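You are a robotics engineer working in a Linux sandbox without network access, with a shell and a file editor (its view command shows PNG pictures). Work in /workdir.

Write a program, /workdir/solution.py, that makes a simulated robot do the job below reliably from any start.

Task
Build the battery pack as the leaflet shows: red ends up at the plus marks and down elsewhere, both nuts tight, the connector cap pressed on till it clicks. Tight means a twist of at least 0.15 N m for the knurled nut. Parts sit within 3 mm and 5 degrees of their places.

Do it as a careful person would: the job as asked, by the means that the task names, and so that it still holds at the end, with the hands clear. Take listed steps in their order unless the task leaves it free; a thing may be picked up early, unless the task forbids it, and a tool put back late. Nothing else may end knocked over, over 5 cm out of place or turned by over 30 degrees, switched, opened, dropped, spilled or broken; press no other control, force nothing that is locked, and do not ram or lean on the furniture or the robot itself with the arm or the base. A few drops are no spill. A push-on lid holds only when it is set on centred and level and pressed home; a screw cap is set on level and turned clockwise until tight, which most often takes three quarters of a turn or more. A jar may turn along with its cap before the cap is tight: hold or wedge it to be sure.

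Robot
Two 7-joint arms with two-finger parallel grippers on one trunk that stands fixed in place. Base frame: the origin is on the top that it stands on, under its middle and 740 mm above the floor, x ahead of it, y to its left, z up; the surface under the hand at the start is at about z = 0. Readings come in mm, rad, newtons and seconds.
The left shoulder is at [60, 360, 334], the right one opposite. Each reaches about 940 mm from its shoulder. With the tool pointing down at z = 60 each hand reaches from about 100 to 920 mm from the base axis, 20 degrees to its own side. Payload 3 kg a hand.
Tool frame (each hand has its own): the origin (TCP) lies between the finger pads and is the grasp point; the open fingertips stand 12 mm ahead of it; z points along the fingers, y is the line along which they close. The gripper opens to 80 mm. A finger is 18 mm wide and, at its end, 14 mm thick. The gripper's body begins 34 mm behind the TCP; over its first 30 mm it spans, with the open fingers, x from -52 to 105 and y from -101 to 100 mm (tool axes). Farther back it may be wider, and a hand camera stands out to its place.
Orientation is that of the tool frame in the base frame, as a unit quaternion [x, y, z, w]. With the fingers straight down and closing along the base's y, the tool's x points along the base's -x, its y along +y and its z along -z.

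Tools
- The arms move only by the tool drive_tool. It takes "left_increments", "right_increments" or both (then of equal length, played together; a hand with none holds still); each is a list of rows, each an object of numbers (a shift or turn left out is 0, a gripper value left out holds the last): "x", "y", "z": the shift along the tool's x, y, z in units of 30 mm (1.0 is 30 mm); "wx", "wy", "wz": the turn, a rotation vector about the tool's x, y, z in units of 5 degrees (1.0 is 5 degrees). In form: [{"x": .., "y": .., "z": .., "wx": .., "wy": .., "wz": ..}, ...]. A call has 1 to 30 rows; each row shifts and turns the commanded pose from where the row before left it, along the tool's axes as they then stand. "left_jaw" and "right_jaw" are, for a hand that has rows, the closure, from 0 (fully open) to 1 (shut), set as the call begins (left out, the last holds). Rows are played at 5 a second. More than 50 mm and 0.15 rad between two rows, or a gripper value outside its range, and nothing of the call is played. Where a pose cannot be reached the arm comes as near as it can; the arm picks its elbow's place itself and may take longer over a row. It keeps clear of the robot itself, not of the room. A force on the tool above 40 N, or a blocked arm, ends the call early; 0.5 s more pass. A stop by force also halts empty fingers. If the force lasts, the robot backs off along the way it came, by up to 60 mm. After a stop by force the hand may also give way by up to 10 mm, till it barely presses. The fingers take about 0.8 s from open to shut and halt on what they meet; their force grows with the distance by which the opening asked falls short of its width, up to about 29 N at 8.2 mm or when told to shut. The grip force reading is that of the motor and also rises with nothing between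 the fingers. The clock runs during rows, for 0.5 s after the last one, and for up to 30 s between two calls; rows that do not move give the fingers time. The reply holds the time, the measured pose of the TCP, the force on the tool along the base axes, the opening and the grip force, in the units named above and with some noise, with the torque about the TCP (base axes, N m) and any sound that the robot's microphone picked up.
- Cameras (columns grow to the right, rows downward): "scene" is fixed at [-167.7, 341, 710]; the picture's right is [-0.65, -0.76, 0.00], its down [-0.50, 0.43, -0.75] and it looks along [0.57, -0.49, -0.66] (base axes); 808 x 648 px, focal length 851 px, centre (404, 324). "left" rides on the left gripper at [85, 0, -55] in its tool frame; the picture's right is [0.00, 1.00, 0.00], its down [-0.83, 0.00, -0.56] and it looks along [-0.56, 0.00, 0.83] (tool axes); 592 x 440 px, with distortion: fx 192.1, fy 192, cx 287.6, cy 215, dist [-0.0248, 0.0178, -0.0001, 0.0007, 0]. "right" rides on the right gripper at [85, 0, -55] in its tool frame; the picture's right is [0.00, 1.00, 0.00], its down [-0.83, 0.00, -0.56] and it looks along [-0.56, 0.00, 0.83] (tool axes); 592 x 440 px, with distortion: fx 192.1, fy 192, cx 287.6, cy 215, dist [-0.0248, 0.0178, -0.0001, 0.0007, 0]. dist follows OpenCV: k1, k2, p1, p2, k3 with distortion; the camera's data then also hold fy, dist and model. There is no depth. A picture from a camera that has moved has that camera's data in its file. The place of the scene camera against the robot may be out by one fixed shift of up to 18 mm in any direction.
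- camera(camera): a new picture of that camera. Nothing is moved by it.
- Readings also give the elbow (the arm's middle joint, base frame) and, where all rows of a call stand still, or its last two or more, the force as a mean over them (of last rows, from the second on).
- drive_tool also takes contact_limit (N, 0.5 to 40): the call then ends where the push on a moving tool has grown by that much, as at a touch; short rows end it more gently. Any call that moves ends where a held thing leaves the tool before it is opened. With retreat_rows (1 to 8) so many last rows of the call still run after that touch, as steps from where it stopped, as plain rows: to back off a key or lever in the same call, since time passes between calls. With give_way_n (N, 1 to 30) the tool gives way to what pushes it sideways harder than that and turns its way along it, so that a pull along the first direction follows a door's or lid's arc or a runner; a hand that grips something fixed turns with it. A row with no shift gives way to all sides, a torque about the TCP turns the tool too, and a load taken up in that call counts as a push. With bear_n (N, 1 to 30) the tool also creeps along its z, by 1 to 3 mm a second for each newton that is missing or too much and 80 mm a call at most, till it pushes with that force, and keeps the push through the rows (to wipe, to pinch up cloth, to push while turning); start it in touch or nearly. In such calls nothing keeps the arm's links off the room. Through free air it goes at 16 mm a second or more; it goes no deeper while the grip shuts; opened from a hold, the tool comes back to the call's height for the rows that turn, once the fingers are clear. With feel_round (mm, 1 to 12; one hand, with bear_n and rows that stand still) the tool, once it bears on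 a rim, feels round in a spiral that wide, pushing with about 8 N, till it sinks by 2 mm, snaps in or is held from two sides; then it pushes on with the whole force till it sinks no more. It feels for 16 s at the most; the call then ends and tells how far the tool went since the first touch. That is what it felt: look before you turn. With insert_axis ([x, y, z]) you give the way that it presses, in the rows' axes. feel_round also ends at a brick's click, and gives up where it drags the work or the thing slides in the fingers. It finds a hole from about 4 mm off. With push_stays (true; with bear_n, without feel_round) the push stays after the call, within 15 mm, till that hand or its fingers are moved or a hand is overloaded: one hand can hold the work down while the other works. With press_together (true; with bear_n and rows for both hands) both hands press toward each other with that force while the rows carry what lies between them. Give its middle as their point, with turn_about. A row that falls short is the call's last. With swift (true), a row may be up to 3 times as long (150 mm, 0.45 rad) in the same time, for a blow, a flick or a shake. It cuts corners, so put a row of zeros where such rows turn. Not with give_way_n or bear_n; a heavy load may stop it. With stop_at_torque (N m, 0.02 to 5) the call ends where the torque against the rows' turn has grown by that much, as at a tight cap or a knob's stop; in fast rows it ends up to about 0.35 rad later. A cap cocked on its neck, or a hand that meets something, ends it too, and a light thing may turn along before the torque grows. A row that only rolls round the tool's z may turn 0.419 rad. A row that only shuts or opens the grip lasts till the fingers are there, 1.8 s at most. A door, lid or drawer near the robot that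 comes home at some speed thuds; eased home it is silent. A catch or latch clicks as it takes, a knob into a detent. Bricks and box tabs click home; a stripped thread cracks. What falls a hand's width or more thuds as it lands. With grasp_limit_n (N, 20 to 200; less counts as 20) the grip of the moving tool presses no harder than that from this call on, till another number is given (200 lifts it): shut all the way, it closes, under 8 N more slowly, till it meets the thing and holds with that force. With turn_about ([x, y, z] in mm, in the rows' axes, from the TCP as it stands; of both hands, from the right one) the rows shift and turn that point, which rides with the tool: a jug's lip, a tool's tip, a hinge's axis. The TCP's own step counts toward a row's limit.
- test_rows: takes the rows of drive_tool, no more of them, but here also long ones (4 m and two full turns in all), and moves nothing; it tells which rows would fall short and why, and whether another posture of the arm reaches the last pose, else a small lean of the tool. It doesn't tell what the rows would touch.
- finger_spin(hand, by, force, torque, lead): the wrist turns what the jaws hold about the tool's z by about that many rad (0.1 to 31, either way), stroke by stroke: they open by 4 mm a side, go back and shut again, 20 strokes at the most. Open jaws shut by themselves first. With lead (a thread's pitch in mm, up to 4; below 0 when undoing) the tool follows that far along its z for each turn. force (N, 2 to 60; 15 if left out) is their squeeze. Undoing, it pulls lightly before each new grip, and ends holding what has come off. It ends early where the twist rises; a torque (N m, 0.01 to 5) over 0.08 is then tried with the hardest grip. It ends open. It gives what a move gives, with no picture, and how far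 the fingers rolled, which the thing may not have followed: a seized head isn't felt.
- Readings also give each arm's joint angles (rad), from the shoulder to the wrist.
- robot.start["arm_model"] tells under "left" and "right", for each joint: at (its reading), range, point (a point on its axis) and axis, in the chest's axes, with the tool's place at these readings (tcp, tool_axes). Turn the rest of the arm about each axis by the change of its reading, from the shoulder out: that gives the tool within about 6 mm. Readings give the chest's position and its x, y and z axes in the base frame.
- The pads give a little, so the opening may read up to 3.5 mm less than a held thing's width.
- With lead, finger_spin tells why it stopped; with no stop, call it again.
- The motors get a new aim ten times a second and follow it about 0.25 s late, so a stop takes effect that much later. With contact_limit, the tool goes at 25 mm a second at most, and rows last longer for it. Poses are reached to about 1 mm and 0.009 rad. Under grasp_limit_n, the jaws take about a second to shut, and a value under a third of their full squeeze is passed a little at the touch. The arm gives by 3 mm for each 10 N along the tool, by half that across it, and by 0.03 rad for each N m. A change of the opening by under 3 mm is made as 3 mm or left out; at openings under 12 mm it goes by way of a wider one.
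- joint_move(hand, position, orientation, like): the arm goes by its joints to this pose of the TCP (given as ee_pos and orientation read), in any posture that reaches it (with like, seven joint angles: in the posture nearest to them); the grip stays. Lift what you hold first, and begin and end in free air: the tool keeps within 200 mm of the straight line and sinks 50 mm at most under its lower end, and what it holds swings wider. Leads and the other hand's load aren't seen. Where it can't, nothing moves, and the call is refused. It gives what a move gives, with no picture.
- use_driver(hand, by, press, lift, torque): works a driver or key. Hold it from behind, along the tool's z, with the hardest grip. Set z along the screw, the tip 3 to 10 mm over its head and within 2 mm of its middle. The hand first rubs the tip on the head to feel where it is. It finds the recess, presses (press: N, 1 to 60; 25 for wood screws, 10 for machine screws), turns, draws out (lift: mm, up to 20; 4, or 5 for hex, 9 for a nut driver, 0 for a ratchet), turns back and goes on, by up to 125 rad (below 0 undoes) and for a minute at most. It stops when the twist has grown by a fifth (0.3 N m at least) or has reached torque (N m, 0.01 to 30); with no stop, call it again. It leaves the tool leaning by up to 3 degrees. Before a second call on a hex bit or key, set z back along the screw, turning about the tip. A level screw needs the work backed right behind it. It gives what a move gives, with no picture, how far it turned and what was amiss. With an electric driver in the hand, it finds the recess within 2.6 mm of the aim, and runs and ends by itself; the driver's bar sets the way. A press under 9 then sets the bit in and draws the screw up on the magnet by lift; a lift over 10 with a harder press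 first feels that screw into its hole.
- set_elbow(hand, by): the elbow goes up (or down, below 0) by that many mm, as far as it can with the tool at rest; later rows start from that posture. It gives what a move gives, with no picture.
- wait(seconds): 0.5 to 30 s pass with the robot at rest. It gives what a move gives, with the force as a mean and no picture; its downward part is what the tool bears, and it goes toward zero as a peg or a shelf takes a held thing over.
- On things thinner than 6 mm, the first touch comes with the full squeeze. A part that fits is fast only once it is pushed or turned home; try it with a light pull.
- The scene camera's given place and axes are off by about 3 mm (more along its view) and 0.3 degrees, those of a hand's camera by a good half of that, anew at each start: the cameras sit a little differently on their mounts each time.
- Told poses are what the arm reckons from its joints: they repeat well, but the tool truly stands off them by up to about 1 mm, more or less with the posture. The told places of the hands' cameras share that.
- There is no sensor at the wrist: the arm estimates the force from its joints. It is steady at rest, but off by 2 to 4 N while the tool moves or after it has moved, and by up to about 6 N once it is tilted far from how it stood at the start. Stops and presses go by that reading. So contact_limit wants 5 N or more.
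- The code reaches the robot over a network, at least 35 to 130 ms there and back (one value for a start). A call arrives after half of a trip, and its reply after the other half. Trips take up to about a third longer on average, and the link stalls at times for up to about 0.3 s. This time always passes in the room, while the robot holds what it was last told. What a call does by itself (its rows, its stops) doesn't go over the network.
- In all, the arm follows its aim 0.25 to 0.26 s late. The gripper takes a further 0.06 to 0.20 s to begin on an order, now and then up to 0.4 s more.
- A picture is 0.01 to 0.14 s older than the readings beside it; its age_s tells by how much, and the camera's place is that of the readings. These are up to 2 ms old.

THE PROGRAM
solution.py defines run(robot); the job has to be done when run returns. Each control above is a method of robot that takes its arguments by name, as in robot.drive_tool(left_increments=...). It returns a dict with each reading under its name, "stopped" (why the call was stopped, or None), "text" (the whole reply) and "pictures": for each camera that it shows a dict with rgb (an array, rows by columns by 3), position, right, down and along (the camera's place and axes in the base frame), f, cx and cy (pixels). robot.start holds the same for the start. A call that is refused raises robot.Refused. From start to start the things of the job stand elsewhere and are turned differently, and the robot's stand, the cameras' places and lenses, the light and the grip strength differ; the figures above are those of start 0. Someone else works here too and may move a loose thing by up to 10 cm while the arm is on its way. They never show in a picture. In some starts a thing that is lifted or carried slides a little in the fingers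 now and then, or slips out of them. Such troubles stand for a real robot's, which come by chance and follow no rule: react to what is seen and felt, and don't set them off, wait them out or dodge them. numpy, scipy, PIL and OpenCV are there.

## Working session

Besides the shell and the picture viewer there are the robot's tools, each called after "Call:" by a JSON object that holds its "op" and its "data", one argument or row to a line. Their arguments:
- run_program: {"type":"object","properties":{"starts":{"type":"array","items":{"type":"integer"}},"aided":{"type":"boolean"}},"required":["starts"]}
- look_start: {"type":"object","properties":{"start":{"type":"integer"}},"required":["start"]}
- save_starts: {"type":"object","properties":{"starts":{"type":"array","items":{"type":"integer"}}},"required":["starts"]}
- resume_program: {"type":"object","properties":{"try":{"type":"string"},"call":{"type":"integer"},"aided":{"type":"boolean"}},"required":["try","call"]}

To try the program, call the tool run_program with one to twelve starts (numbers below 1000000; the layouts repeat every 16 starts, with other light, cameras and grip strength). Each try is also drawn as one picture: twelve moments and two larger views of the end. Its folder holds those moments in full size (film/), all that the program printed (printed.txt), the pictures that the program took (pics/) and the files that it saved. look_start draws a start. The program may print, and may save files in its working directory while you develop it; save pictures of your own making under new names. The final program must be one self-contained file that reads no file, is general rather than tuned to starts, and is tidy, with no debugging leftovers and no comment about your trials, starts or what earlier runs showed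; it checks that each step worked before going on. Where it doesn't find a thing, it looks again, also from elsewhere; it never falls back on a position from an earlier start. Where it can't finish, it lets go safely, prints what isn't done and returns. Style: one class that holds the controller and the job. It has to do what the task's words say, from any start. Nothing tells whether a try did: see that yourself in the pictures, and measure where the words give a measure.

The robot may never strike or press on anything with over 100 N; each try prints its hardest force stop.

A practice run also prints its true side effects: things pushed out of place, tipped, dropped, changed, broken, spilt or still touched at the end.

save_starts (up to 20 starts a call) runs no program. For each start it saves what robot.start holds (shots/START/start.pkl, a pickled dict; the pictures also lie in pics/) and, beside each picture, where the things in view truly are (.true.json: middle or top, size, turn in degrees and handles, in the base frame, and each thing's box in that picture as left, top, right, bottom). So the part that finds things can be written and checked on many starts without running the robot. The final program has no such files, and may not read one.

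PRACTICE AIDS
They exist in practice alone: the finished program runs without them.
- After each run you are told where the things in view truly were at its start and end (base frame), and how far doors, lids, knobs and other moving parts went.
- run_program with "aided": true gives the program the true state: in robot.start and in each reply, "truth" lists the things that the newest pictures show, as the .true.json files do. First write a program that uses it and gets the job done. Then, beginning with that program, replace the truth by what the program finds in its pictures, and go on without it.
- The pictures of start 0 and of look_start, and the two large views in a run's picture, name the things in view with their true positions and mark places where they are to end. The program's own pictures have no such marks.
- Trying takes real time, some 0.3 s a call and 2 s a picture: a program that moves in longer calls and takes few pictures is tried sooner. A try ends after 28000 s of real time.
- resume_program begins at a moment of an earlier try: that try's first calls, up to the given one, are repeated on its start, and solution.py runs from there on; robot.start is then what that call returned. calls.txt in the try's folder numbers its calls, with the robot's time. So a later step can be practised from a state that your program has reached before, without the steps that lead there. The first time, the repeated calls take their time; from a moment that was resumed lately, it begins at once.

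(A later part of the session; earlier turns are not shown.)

View /workdir/v/a.png

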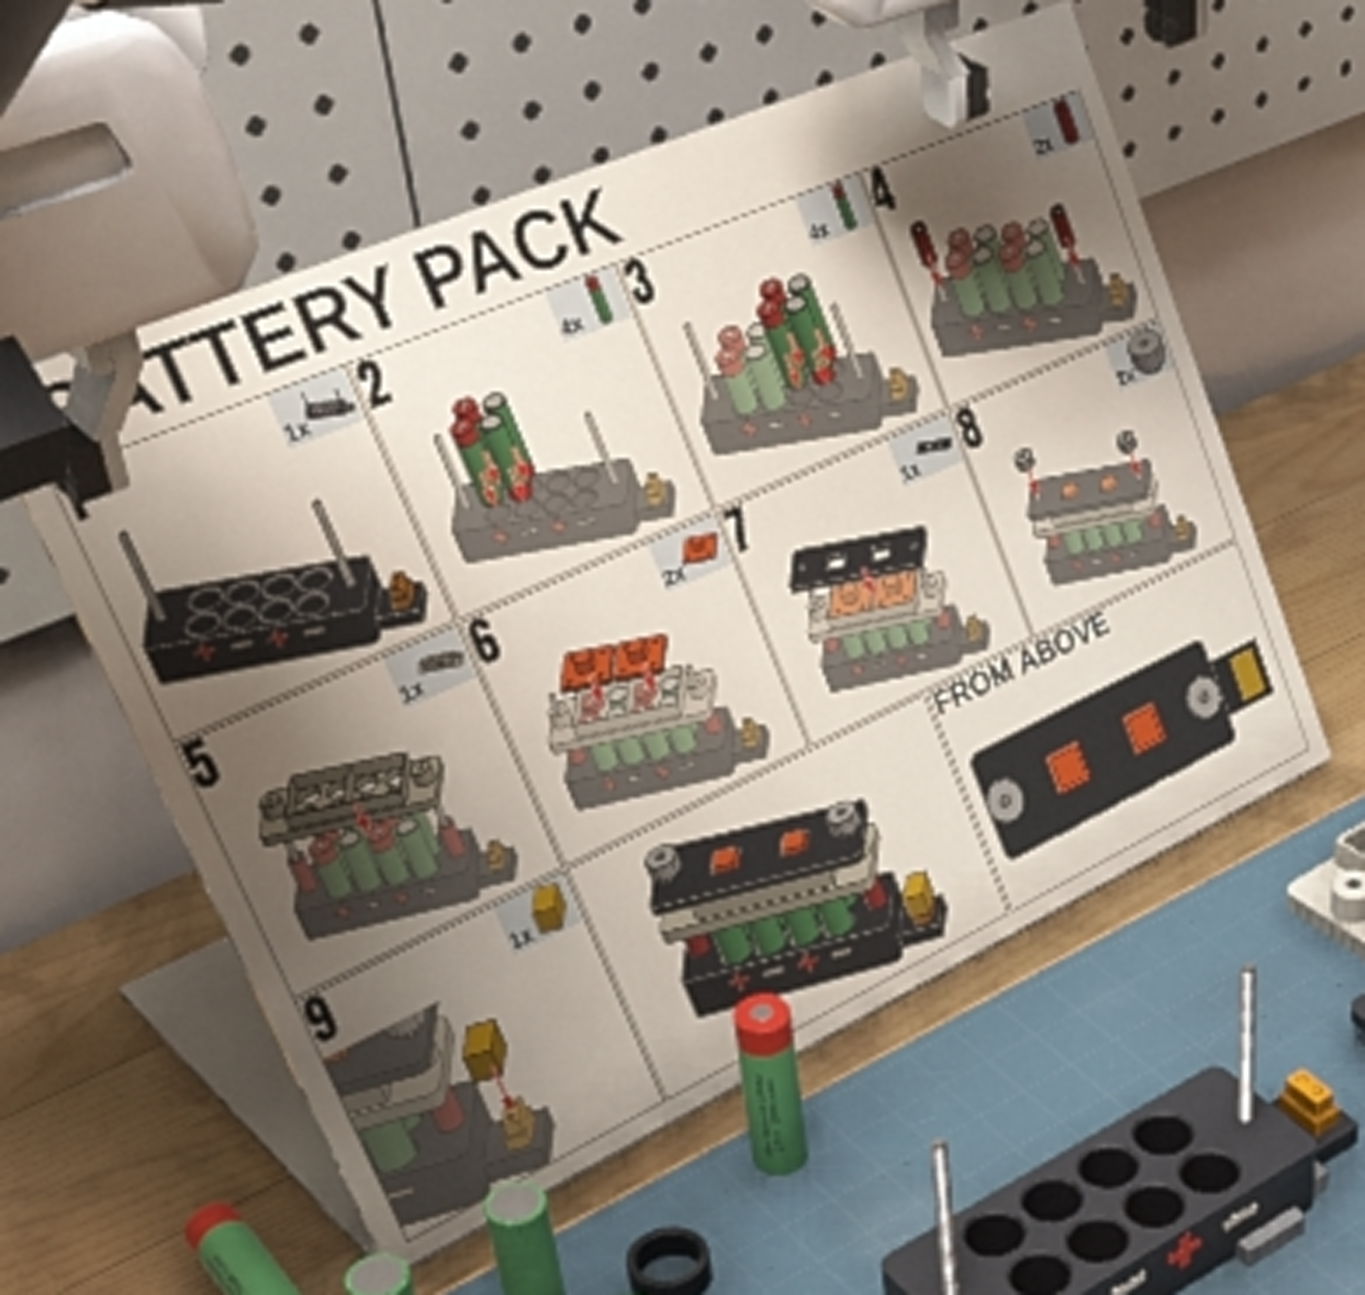

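View /workdir/v/b.png

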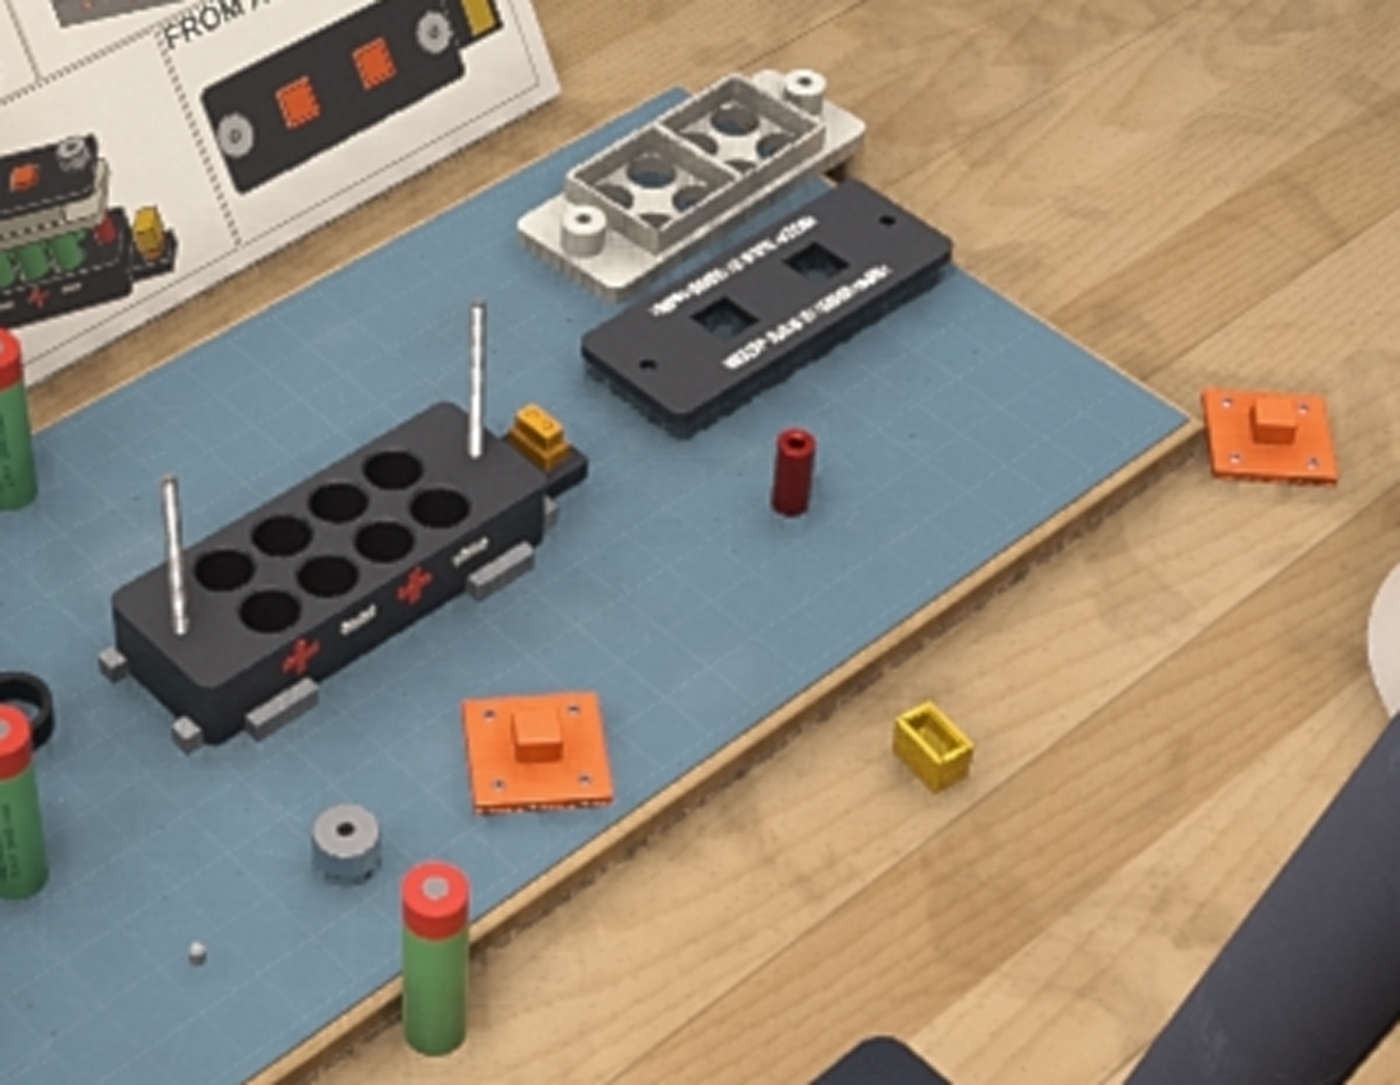

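View /workdir/v/m0.png

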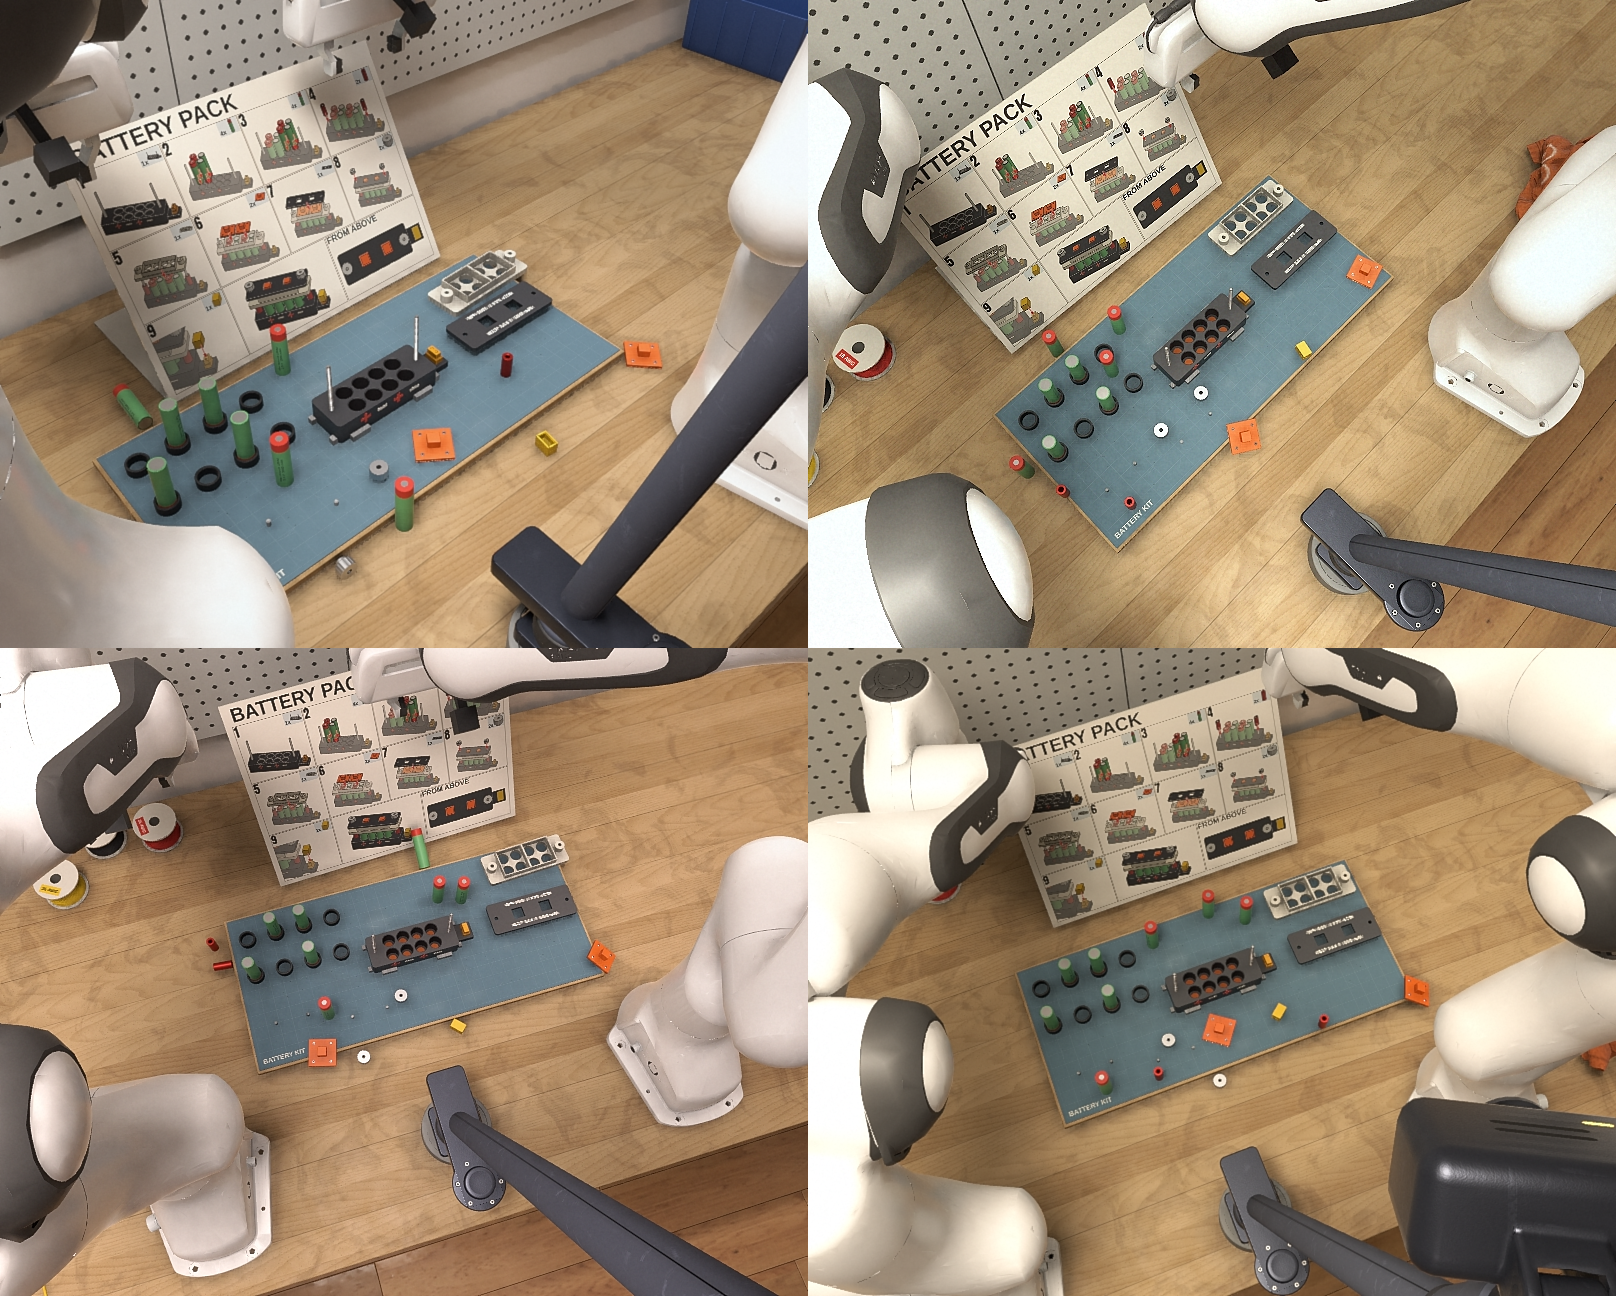

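View /workdir/v/m1.png

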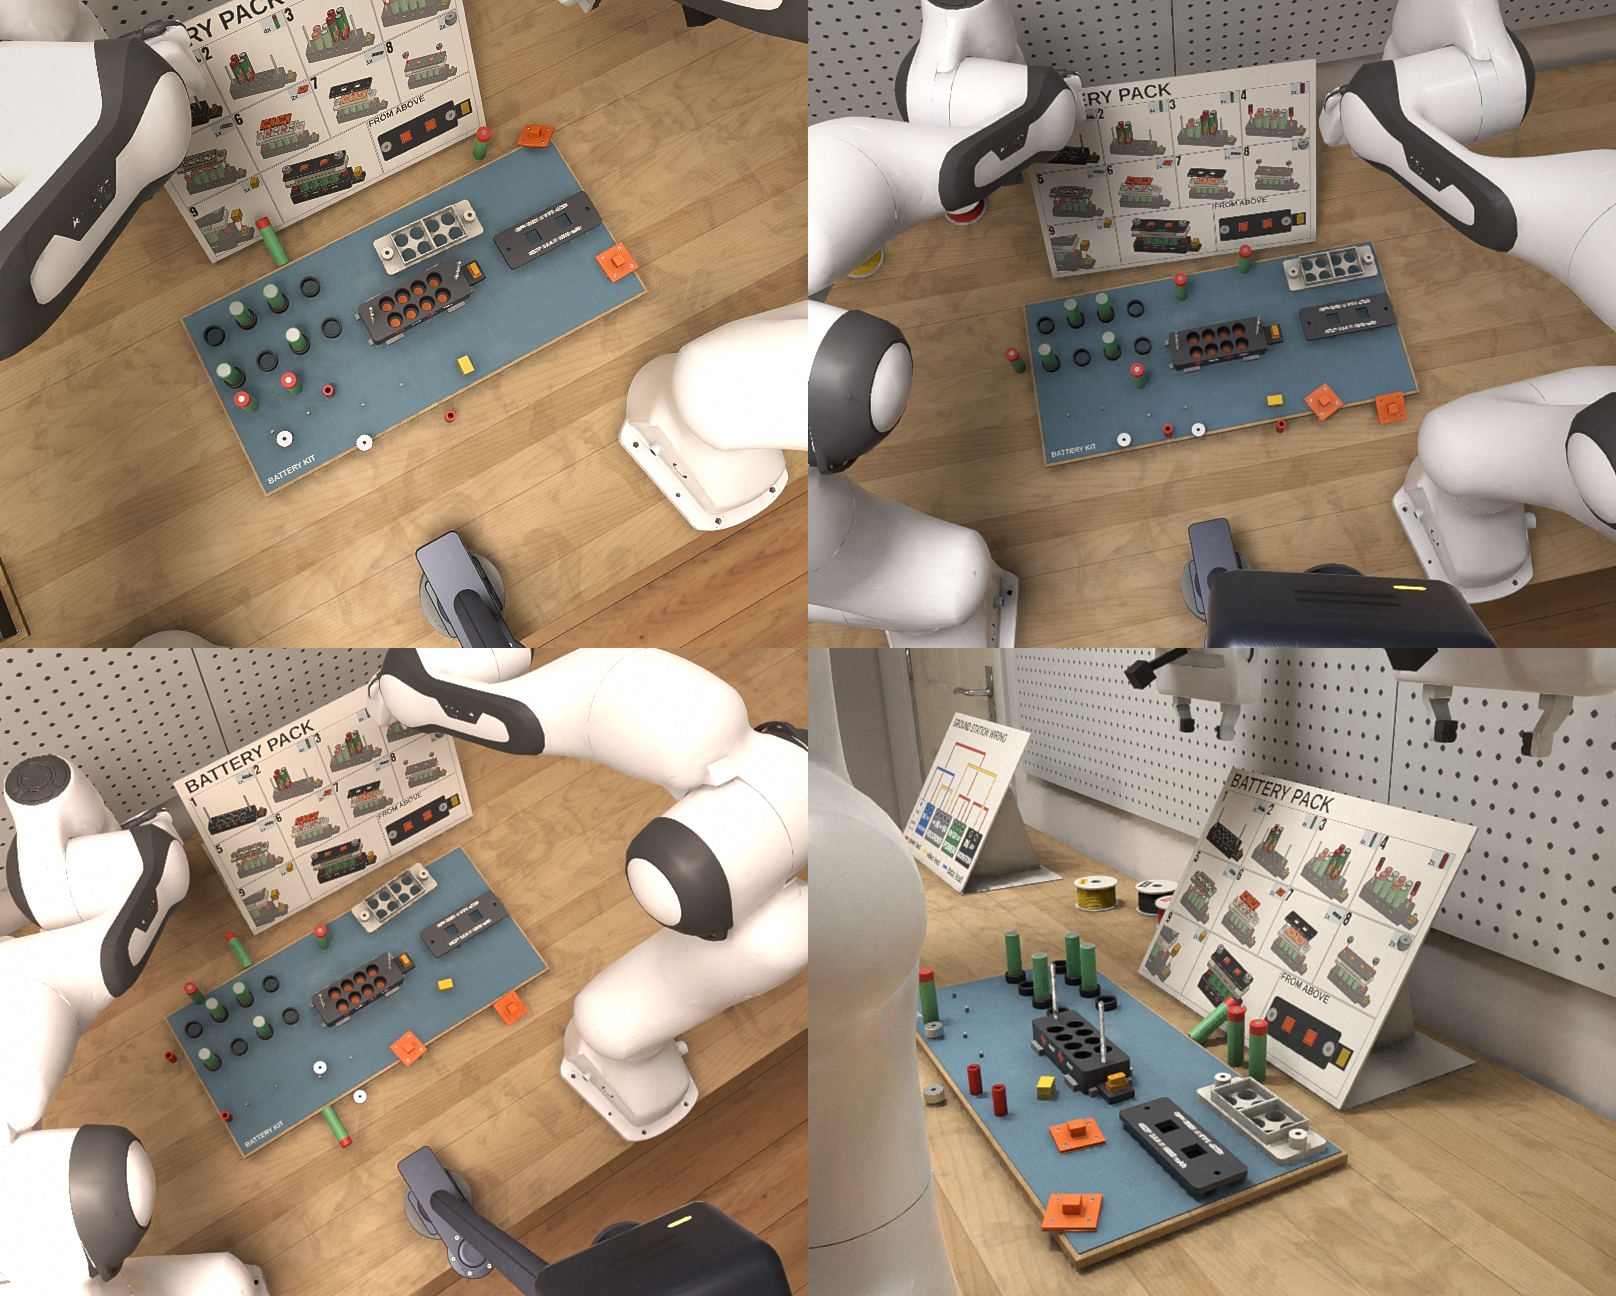

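View /workdir/v/m2.png

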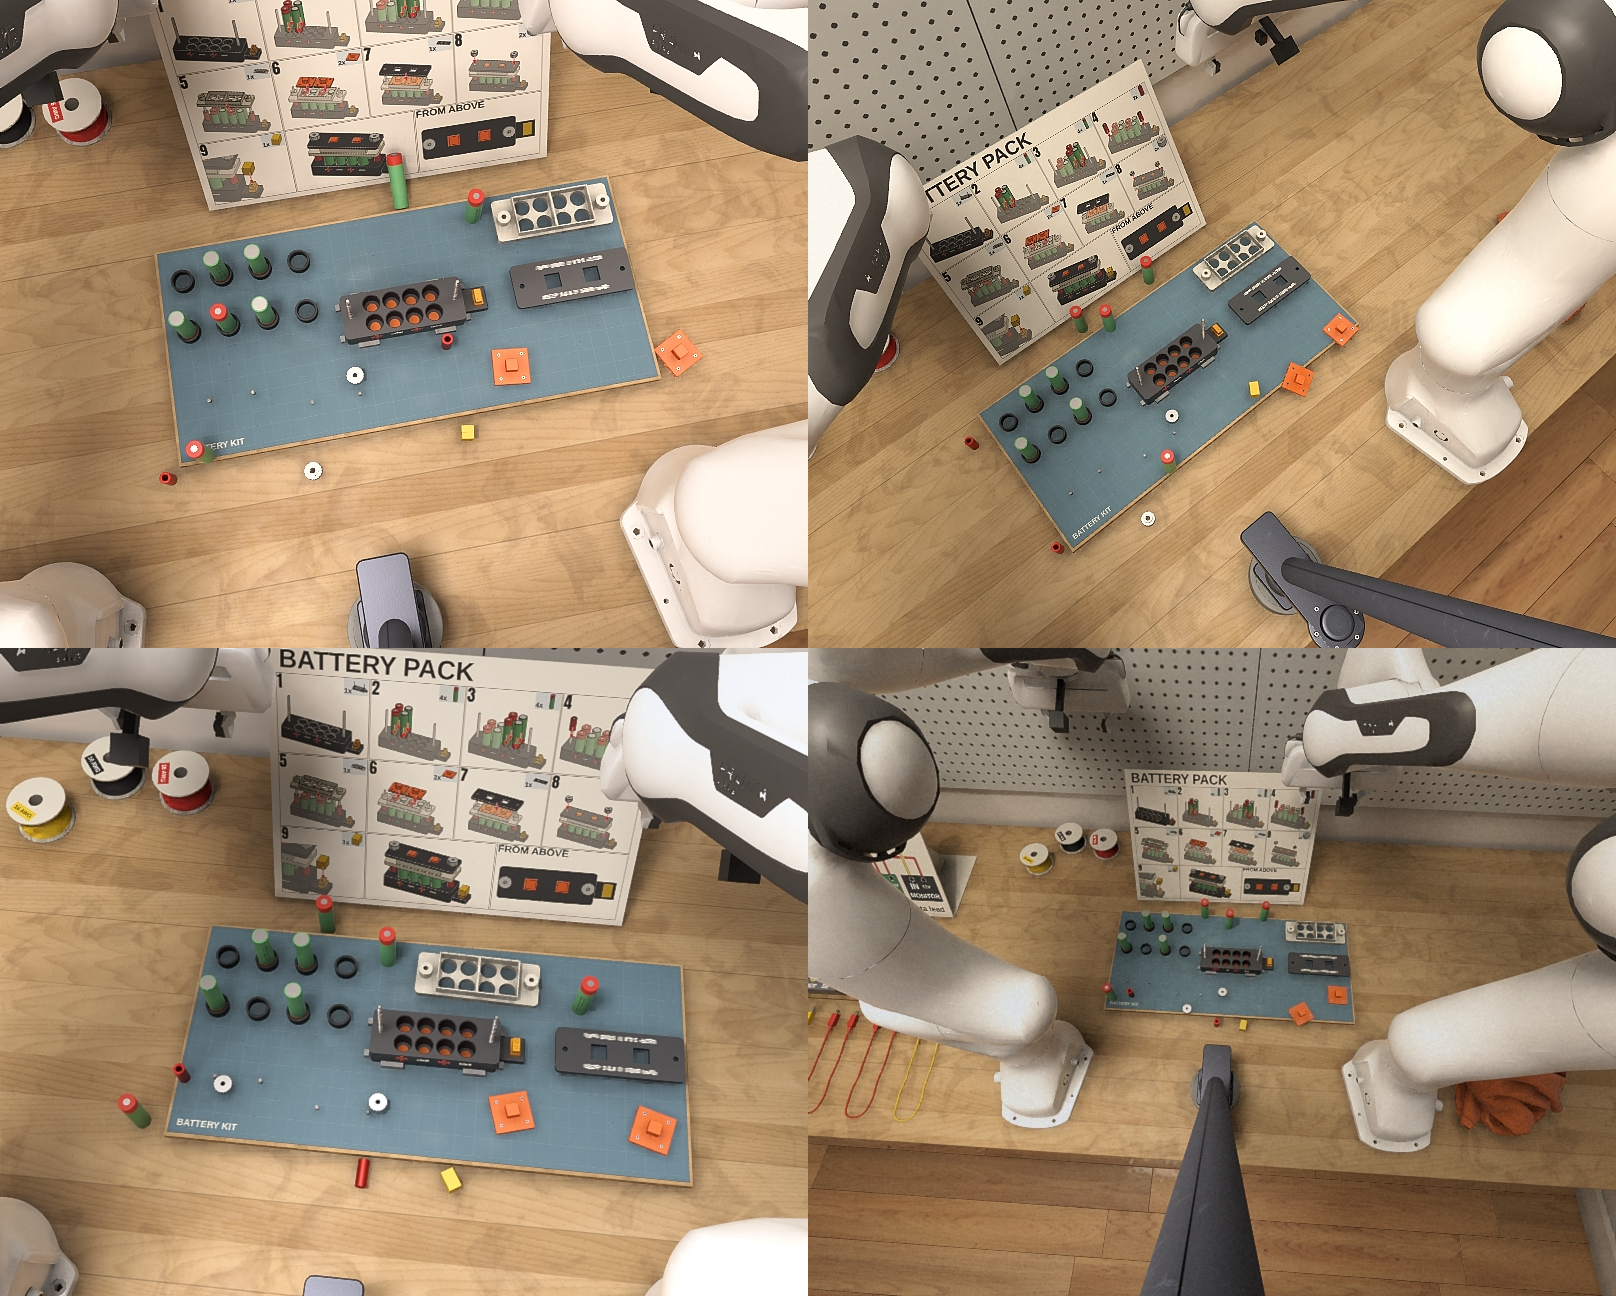

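View /workdir/v/m3.png

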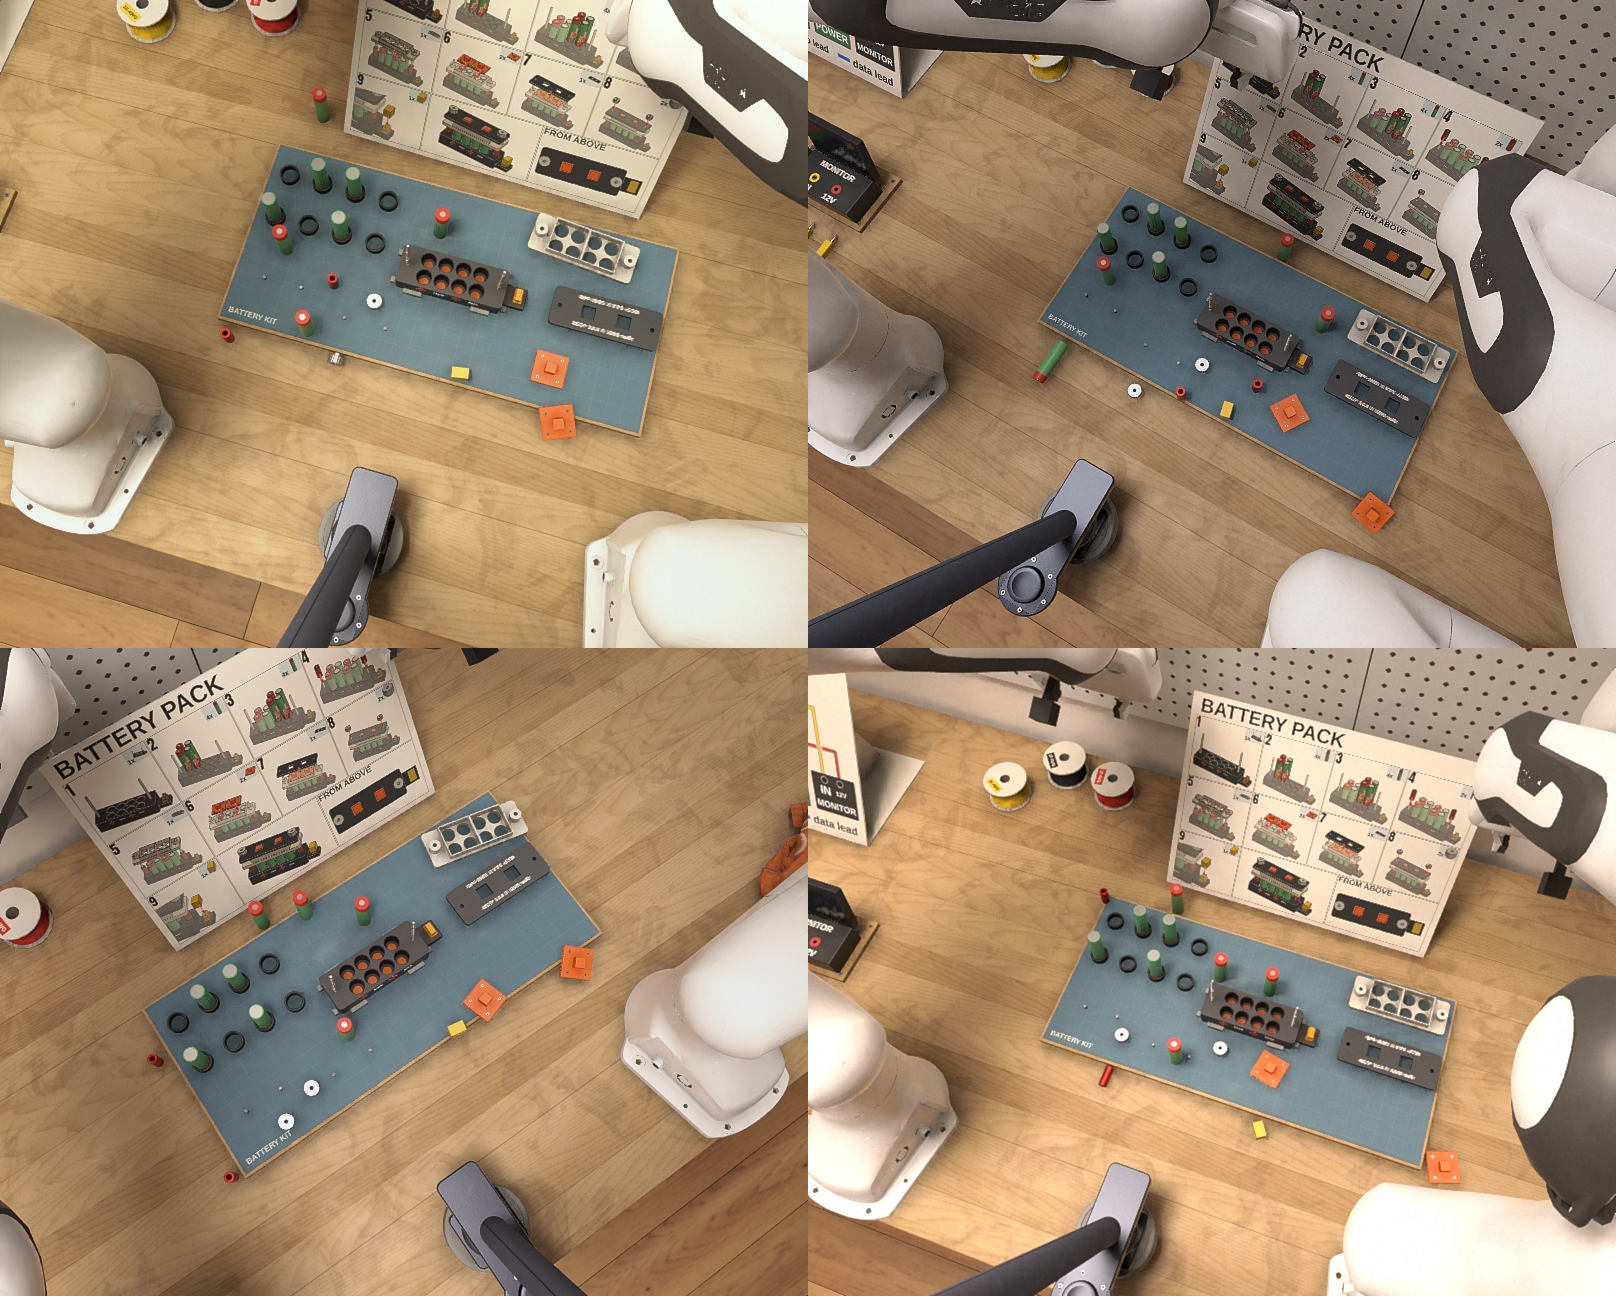

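```bash
cd /workdir; python3 -c "
import json,pickle
for s in range(16):
    T={}
    for c in ['scene','left','right']:
        for t in json.load(open(f'shots/{s}/pics/000_{c}.true.json'))['things']:
            T[(t['name'],tuple(t['centre']))]=t
    d=pickle.load(open(f'shots/{s}/start.pkl','rb'))
    print('==',s,d['left_ee_pos'],d['right_ee_pos'],d['chest position'],d['pictures']['scene']['position'],d['pictures']['scene']['f'])
    o={}
    for (n,c),t in sorted(T.items()):
        o.setdefault(n,[]).append('%d,%d,%d/%d/t%d'%(*c,t['yaw'],t['tilt']))
    print(' | '.join(n.split()[-1]+': '+' '.join(v) for n,v in o.items()))
"
```

```text
== 0 [512.0, 168.1, 310.1] [573.3, -252.6, 292.4] [0.0, 0.2, 333.9] [-167.7  341.   710. ] 851.1
collar: 414,-304,24/93/t0 | bridge: 197,-370,8/-136/t0 248,-74,22/54/t0 | nut: 195,86,10/90/t90 255,-5,21/-90/t0 | cell: 200,8,33/132/t0 313,72,47/-133/t0 362,86,47/-170/t180 362,178,47/-90/t180 424,86,47/-100/t180 424,132,47/120/t180 447,-18,47/-131/t0 514,140,9/-92/t90 | cover: 344,-272,25/-90/t0 | sleeve: 274,-211,29/154/t0 367,230,15/177/t0
== 1 [626.1, 181.7, 306.5] [498.2, -263.3, 313.2] [0.1, -0.0, 334.0] [ 78.1 182.7 995.5] 726.6
collar: 430,-268,24/-90/t0 | bridge: 199,-16,18/-33/t22 247,-322,22/-164/t0 | nut: 283,-15,21/-54/t0 284,60,21/-38/t0 | cell: 362,86,47/-170/t180 362,178,47/-90/t180 376,225,33/179/t0 397,49,47/177/t0 424,86,47/-100/t180 424,132,47/120/t180 438,-2,47/46/t0 480,83,33/41/t0 | cover: 344,-272,25/-90/t0 | sleeve: 241,155,29/-34/t0 315,207,29/-126/t0
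== 2 [481.9, 289.9, 311.7] [474.4, -103.8, 345.7] [0.2, 0.0, 334.0] [ -70.4   83.7 1011.5] 668.1
collar: 385,-244,24/93/t0 | bridge: 164,158,22/-105/t0 190,-306,19/38/t25 | nut: 141,100,7/-129/t0 214,20,21/76/t0 | cell: 220,134,47/-104/t0 312,136,47/-170/t180 312,228,47/-90/t180 348,-121,47/-109/t0 360,-85,47/116/t0 374,136,47/-100/t180 374,182,47/120/t180 452,-83,24/91/t61 | cover: 294,-222,25/-90/t0 | sleeve: 348,277,6/175/t90 384,284,15/-178/t0
== 3 [572.2, 191.1, 270.2] [549.8, -318.9, 346.0] [0.0, 0.2, 334.0] [-127.6   99.4 1287.2] 890.2
collar: 430,-268,24/-90/t0 | bridge: 218,-357,19/152/t25 267,-51,22/143/t0 | nut: 195,-24,7/16/t0 276,26,21/96/t0 | cell: 242,135,47/-154/t0 362,86,47/-170/t180 362,178,47/-90/t180 423,-155,47/75/t0 424,86,47/-100/t180 424,132,47/120/t180 436,-6,47/-149/t0 454,-105,47/-4/t0 | cover: 344,-272,25/-90/t0 | sleeve: 220,-198,29/-142/t0 232,57,29/-116/t0
== 4 [560.1, 90.4, 297.6] [479.6, -442.7, 290.7] [0.0, 0.1, 334.0] [120.4  -1.9 976.2] 757.2
collar: 411,-179,24/-92/t0 | bridge: 264,-382,22/93/t0 474,-380,21/130/t28 | nut: 211,20,21/-87/t0 262,105,21/32/t0 | cell: 315,65,47/135/t0 321,124,47/82/t0 362,36,47/-170/t180 362,128,47/-90/t180 424,36,47/-100/t180 424,82,47/120/t180 490,-303,33/60/t0 502,6,24/-27/t60 | cover: 344,-322,25/-90/t0 | sleeve: 190,-90,15/172/t0 288,30,29/8/t0
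== 5 [581.5, 156.6, 273.7] [438.7, -310.7, 349.1] [-0.2, 0.1, 334.0] [-128.5   46.4 1276.6] 890.2
collar: 430,-268,24/-90/t0 | bridge: 194,-301,15/-90/t24 223,-205,22/-154/t0 | nut: 216,-16,21/116/t0 223,91,21/14/t0 | cell: 306,54,47/-55/t0 362,86,47/-170/t180 362,178,47/-90/t180 371,227,33/124/t0 424,86,47/-100/t180 424,132,47/120/t180 433,-33,47/-48/t0 459,-137,47/118/t0 | cover: 344,-272,25/-90/t0 | sleeve: 200,-135,15/-53/t0 222,27,29/30/t0
== 6 [564.6, 150.5, 265.1] [555.3, -343.5, 309.3] [-0.1, -0.0, 334.1] [ -45.8   93.8 1362.6] 890.2
collar: 444,-203,24/-85/t0 | bridge: 189,-260,15/96/t20 220,-88,22/99/t0 | nut: 197,14,7/-12/t0 265,43,21/-73/t0 | cell: 177,67,9/-76/t90 362,86,47/-170/t180 362,178,47/-90/t180 424,86,47/-100/t180 424,132,47/120/t180 438,-65,47/-50/t0 464,148,47/-35/t0 503,55,9/-90/t90 | cover: 344,-272,25/-90/t0 | sleeve: 275,199,29/-173/t0 405,229,15/-35/t0
== 7 [632.7, 150.2, 318.6] [584.4, -352.2, 364.3] [0.1, -0.2, 334.0] [  28.4 -824.3  450.2] 873.2
collar: 430,-268,24/-90/t0 | bridge: 229,-302,22/57/t0 277,-203,22/-99/t0 | nut: 192,-47,7/71/t0 227,70,21/90/t0 | cell: 234,109,47/-77/t0 362,86,47/-170/t180 362,178,47/-90/t180 424,86,47/-100/t180 424,132,47/120/t180 491,-140,33/17/t0 492,-179,33/174/t0 502,-78,24/-48/t60 | cover: 344,-272,25/-90/t0 | sleeve: 226,-76,29/118/t0 233,-127,29/126/t0
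== 8 [587.2, 206.2, 284.6] [496.2, -303.9, 298.9] [0.2, 0.1, 334.0] [  63.8  -16.2 1013.5] 883.8
collar: 430,-268,24/-90/t0 | bridge: 238,-379,8/-63/t0 255,-181,22/84/t0 | nut: 179,62,7/-91/t180 275,-3,21/-176/t0 | cell: 217,176,47/-117/t0 362,86,47/-170/t180 362,132,47/50/t0 362,178,47/-90/t180 424,86,47/-100/t180 424,132,47/120/t180 444,-174,47/-74/t0 501,-93,27/122/t50 | cover: 344,-272,25/-90/t0 | sleeve: 199,222,15/-149/t0 294,-113,29/-88/t0
== 9 [518.0, 200.5, 361.4] [580.1, -391.1, 281.0] [-0.1, -0.0, 334.0] [  -2.   121.9 1016.1] 683.2
collar: 430,-268,24/-90/t0 | bridge: 200,-207,18/119/t22 221,-316,22/-173/t0 | nut: 181,100,7/105/t180 275,-17,21/148/t0 | cell: 219,31,47/10/t0 362,86,47/-170/t180 362,178,47/-90/t180 424,86,47/-100/t180 424,132,47/120/t180 458,-33,47/86/t0 492,1,33/-75/t0 495,-137,33/15/t0 | cover: 344,-272,25/-90/t0 | sleeve: 227,222,15/-37/t0 433,238,15/-98/t0
== 10 [520.5, 197.0, 305.4] [455.1, -286.9, 308.3] [0.1, -0.0, 334.0] [-21.1 -79.8 938. ] 890.2
collar: 423,-112,24/-92/t0 | bridge: 265,-308,22/73/t0 270,-158,22/15/t0 | nut: 264,-15,21/77/t0 268,153,21/-144/t0 | cell: 227,238,33/161/t0 362,86,47/-170/t180 362,178,47/-90/t180 401,-230,47/-118/t0 424,86,47/-100/t180 424,132,47/120/t180 440,-7,47/51/t0 482,70,33/34/t0 | cover: 344,-272,25/-90/t0 | sleeve: 192,-6,6/89/t90 275,199,29/170/t0
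== 11 [619.2, 295.2, 353.3] [514.7, -188.0, 299.4] [-0.1, -0.0, 333.9] [-93.9   4.  873.1] 400.4
collar: 380,-218,24/-90/t0 | bridge: 175,-180,22/-149/t0 224,-263,22/88/t0 | nut: 168,72,21/-123/t0 212,-4,21/26/t0 | cell: 188,241,47/-12/t0 312,136,47/-170/t180 312,228,47/-90/t180 374,136,47/-100/t180 374,182,47/120/t180 388,-11,47/140/t0 414,49,47/-4/t0 415,-94,47/-53/t0 | cover: 294,-222,25/-90/t0 | sleeve: 143,5,15/64/t0 196,200,29/-47/t0
== 12 [555.6, 264.6, 349.4] [524.2, -203.2, 304.1] [-0.1, 0.1, 334.0] [  34.2  -41.4 1006.8] 798.8
collar: 431,-175,24/-96/t0 | bridge: 198,-196,17/-155/t22 262,-170,22/-90/t0 | nut: 201,95,10/-91/t90 284,68,21/125/t0 | cell: 227,140,47/-178/t0 324,201,47/-102/t0 362,136,47/-170/t180 362,228,47/-90/t180 402,12,47/-109/t0 424,136,47/-100/t180 424,182,47/120/t180 528,215,33/76/t0 | cover: 344,-222,25/-90/t0 | sleeve: 191,237,15/162/t0 294,126,29/-85/t0
== 13 [478.8, 79.3, 363.2] [458.6, -327.1, 282.7] [-0.1, 0.0, 333.9] [  52.  -158.6  944.3] 672.0
collar: 430,-268,24/-90/t0 | bridge: 201,-334,18/-13/t27 268,-176,22/146/t0 | nut: 191,30,7/-66/t0 267,-37,21/35/t0 | cell: 169,159,9/-91/t90 317,149,47/88/t0 362,86,47/-170/t180 362,178,47/-90/t180 403,-159,47/-63/t0 424,86,47/-100/t180 424,132,47/120/t180 482,-58,33/31/t0 | cover: 344,-272,25/-90/t0 | sleeve: 216,-32,29/-59/t0 277,-119,29/4/t0
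== 14 [629.9, 161.0, 332.4] [560.6, -292.7, 287.0] [-0.0, 0.1, 334.0] [  89.6   70.8 1010. ] 783.6
collar: 422,-290,24/78/t0 | bridge: 196,-295,17/-129/t20 225,-164,22/107/t0 | nut: 238,130,21/-136/t0 255,82,21/-11/t0 | cell: 288,7,47/-98/t0 362,86,47/-170/t180 362,178,47/-90/t180 406,-97,47/-54/t0 424,86,47/-100/t180 424,132,47/120/t180 457,-37,47/-153/t0 483,16,33/75/t0 | cover: 344,-272,25/-90/t0 | sleeve: 221,222,15/-54/t0 399,227,15/-101/t0
== 15 [569.0, 238.7, 312.6] [554.9, -351.6, 274.3] [0.0, 0.0, 334.0] [ -36.2 -152.8  993.1] 718.3
collar: 430,-268,24/-90/t0 | bridge: 226,-379,8/109/t0 276,-118,22/-103/t0 | nut: 252,96,21/-111/t0 279,-43,21/52/t0 | cell: 247,12,47/-95/t0 362,86,47/-170/t180 362,178,47/-90/t180 389,-6,47/0/t0 391,-82,47/-53/t0 424,86,47/-100/t180 424,132,47/120/t180 485,98,33/123/t0 | cover: 344,-272,25/-90/t0 | sleeve: 193,98,6/-91/t90 456,208,29/174/t0
```

```bash
cd /workdir; mkdir -p dev; cat > dev/xbase.py <<'EOF'
import numpy as np, pickle, time, os, sys
from scipy.spatial.transform import Rotation as Rot
DOWN=np.diag([-1.,1,-1])
def rz(d): return Rot.from_euler('z',d,degrees=True).as_matrix()
def ry(d): return Rot.from_euler('y',d,degrees=True).as_matrix()
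def rx(d): return Rot.from_euler('x',d,degrees=True).as_matrix()
class X:
    def __init__(s,robot):
        s.r=robot; s.last=robot.start; s.n=0; s.pics=[]
        s.cmd={h:s.pose(h) for h in('left','right')}
    def pose(s,h):
        return np.array(s.last[h+'_ee_pos']),Rot.from_quat(s.last[h+'_orientation']).as_matrix()
    def rows(s,p0,R0,p1,R1,step=45,ang=.14):
        rv=Rot.from_matrix(R0.T@R1).as_rotvec()
        n=int(max(1,np.ceil(np.linalg.norm(p1-p0)/step),np.ceil(np.linalg.norm(rv)/ang)))
        out=[];R=R0
        for i in range(n):
            d=R.T@(p1-p0)/n/30; w=np.degrees(rv)/n/5
            out.append(dict(x=d[0],y=d[1],z=d[2],wx=w[0],wy=w[1],wz=w[2]))
            R=R@Rot.from_rotvec(rv/n).as_matrix()
        return [{k:float(v) for k,v in r.items()} for r in out]
    def go(s,h,p,R=None,step=45,jaw=None,pad=0,quiet=False,meas=True,**kw):
        p=np.array(p,float); p0,R0=s.pose(h) if meas else s.cmd[h]
        if R is None:R=R0
        rows=s.rows(p0,R0,p,R,step)+[{'x':0.}]*pad
        if jaw is not None: kw[h+'_jaw']=jaw
        for i in range(0,len(rows),30):
            s.last=s.r.drive_tool(**{h+'_increments':rows[i:i+30]},**kw)
            if s.last['stopped']:break
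        s.cmd[h]=(p,R)
        q,Q=s.pose(h)
        if not quiet: print('go',h,p.round(1),'err',(q-p).round(1),np.degrees(Rot.from_matrix(Q@R.T).as_rotvec()).round(2),'F',s.last[h+'_ft_force'],'w',s.last[h+'_width'],'t',s.last['time'],s.last['stopped'],list(s.last.get('pictures',{})))
        return s.last
    def pic(s,c,tag=''):
        r=s.r.camera(camera=c); s.last={**s.last,**r}
        d=dict(r['pictures'][c]); d['cam']=c; d['tag']=tag
        for h in('left','right'):
            d[h]=s.pose(h); d[h+'_w']=s.last[h+'_width']; d[h+'_q']=s.last[h+'_joint angles']
        d['truth']=r.get('truth')
        s.pics.append(d); return d
    def save(s): pickle.dump(s.pics,open('xp.pkl','wb'))
EOF
cat dev/xbase.py > solution.py; cat >> solution.py <<'EOF'
def run(robot):
    x=X(robot)
    print(os.getcwd(),os.listdir('.'),[a for a in dir(robot) if a[0]!='_'])
    L,Rr='left','right'
    r=x.go(Rr,[400,-450,300],DOWN); print(r['text']); print(r.keys())
    r=x.go(L,[380,100,300],DOWN)
    x.go(L,[380,100,300],DOWN)
    x.go(L,[380,100,300],DOWN)
    r=robot.camera(camera='left'); print(r['text'],r.keys())
    r=robot.test_rows(left_increments=[dict(wz=18)]*4); print(r)
    def view(h,tgt,dist,yaw,tilt,tag=''):
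        R=rz(yaw)@ry(tilt)@DOWN
        al=R@np.array([-.5625,0,.8268]); cam=np.array(tgt)-al*dist
        x.go(h,cam-R@np.array([85,0,-55]),R,pad=2); x.pic(h,tag)
    view(L,[340,80,14],330,0,30)
    view(L,[340,-60,14],330,0,30)
    view(L,[340,-60,40],190,0,30)
    view(L,[340,-60,40],170,0,0)
    view(L,[340,-60,40],170,-45,0)
    view(L,[340,-60,40],170,-90,0)
    view(L,[340,-60,40],170,40,0)
    x.go(L,[380,60,200],DOWN)
    x.go(L,[300,86,150],DOWN)
    view(L,[195,86,10],130,-60,0)
    view(L,[255,-5,21],130,-60,0)
    view(L,[248,-74,22],130,-60,0)
    x.go(L,[300,0,200],DOWN)
    x.go(L,[380,350,250],DOWN)
    x.go(Rr,[380,-300,250],DOWN)
    view(Rr,[380,-280,25],200,0,30)
    view(Rr,[414,-304,25],140,0,0)
    view(Rr,[414,-304,25],140,90,0)
    view(Rr,[414,-304,25],120,0,25)
    view(Rr,[344,-272,25],130,0,0)
    view(Rr,[344,-272,25],130,90,0)
    view(Rr,[274,-211,29],120,60,0)
    x.go(Rr,[300,-200,160],rz(60)@DOWN)
    view(Rr,[340,-130,40],140,90,0)
    view(Rr,[340,-130,40],140,30,0)
    x.go(Rr,[300,-200,160],rz(60)@DOWN)
    view(Rr,[192,-195,10],115,60,0)
    view(Rr,[192,-195,10],115,60,30)
    x.go(Rr,[300,-300,200],DOWN)
    x.pic('scene')
    x.save()
EOF
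```

```text
(no output)
```

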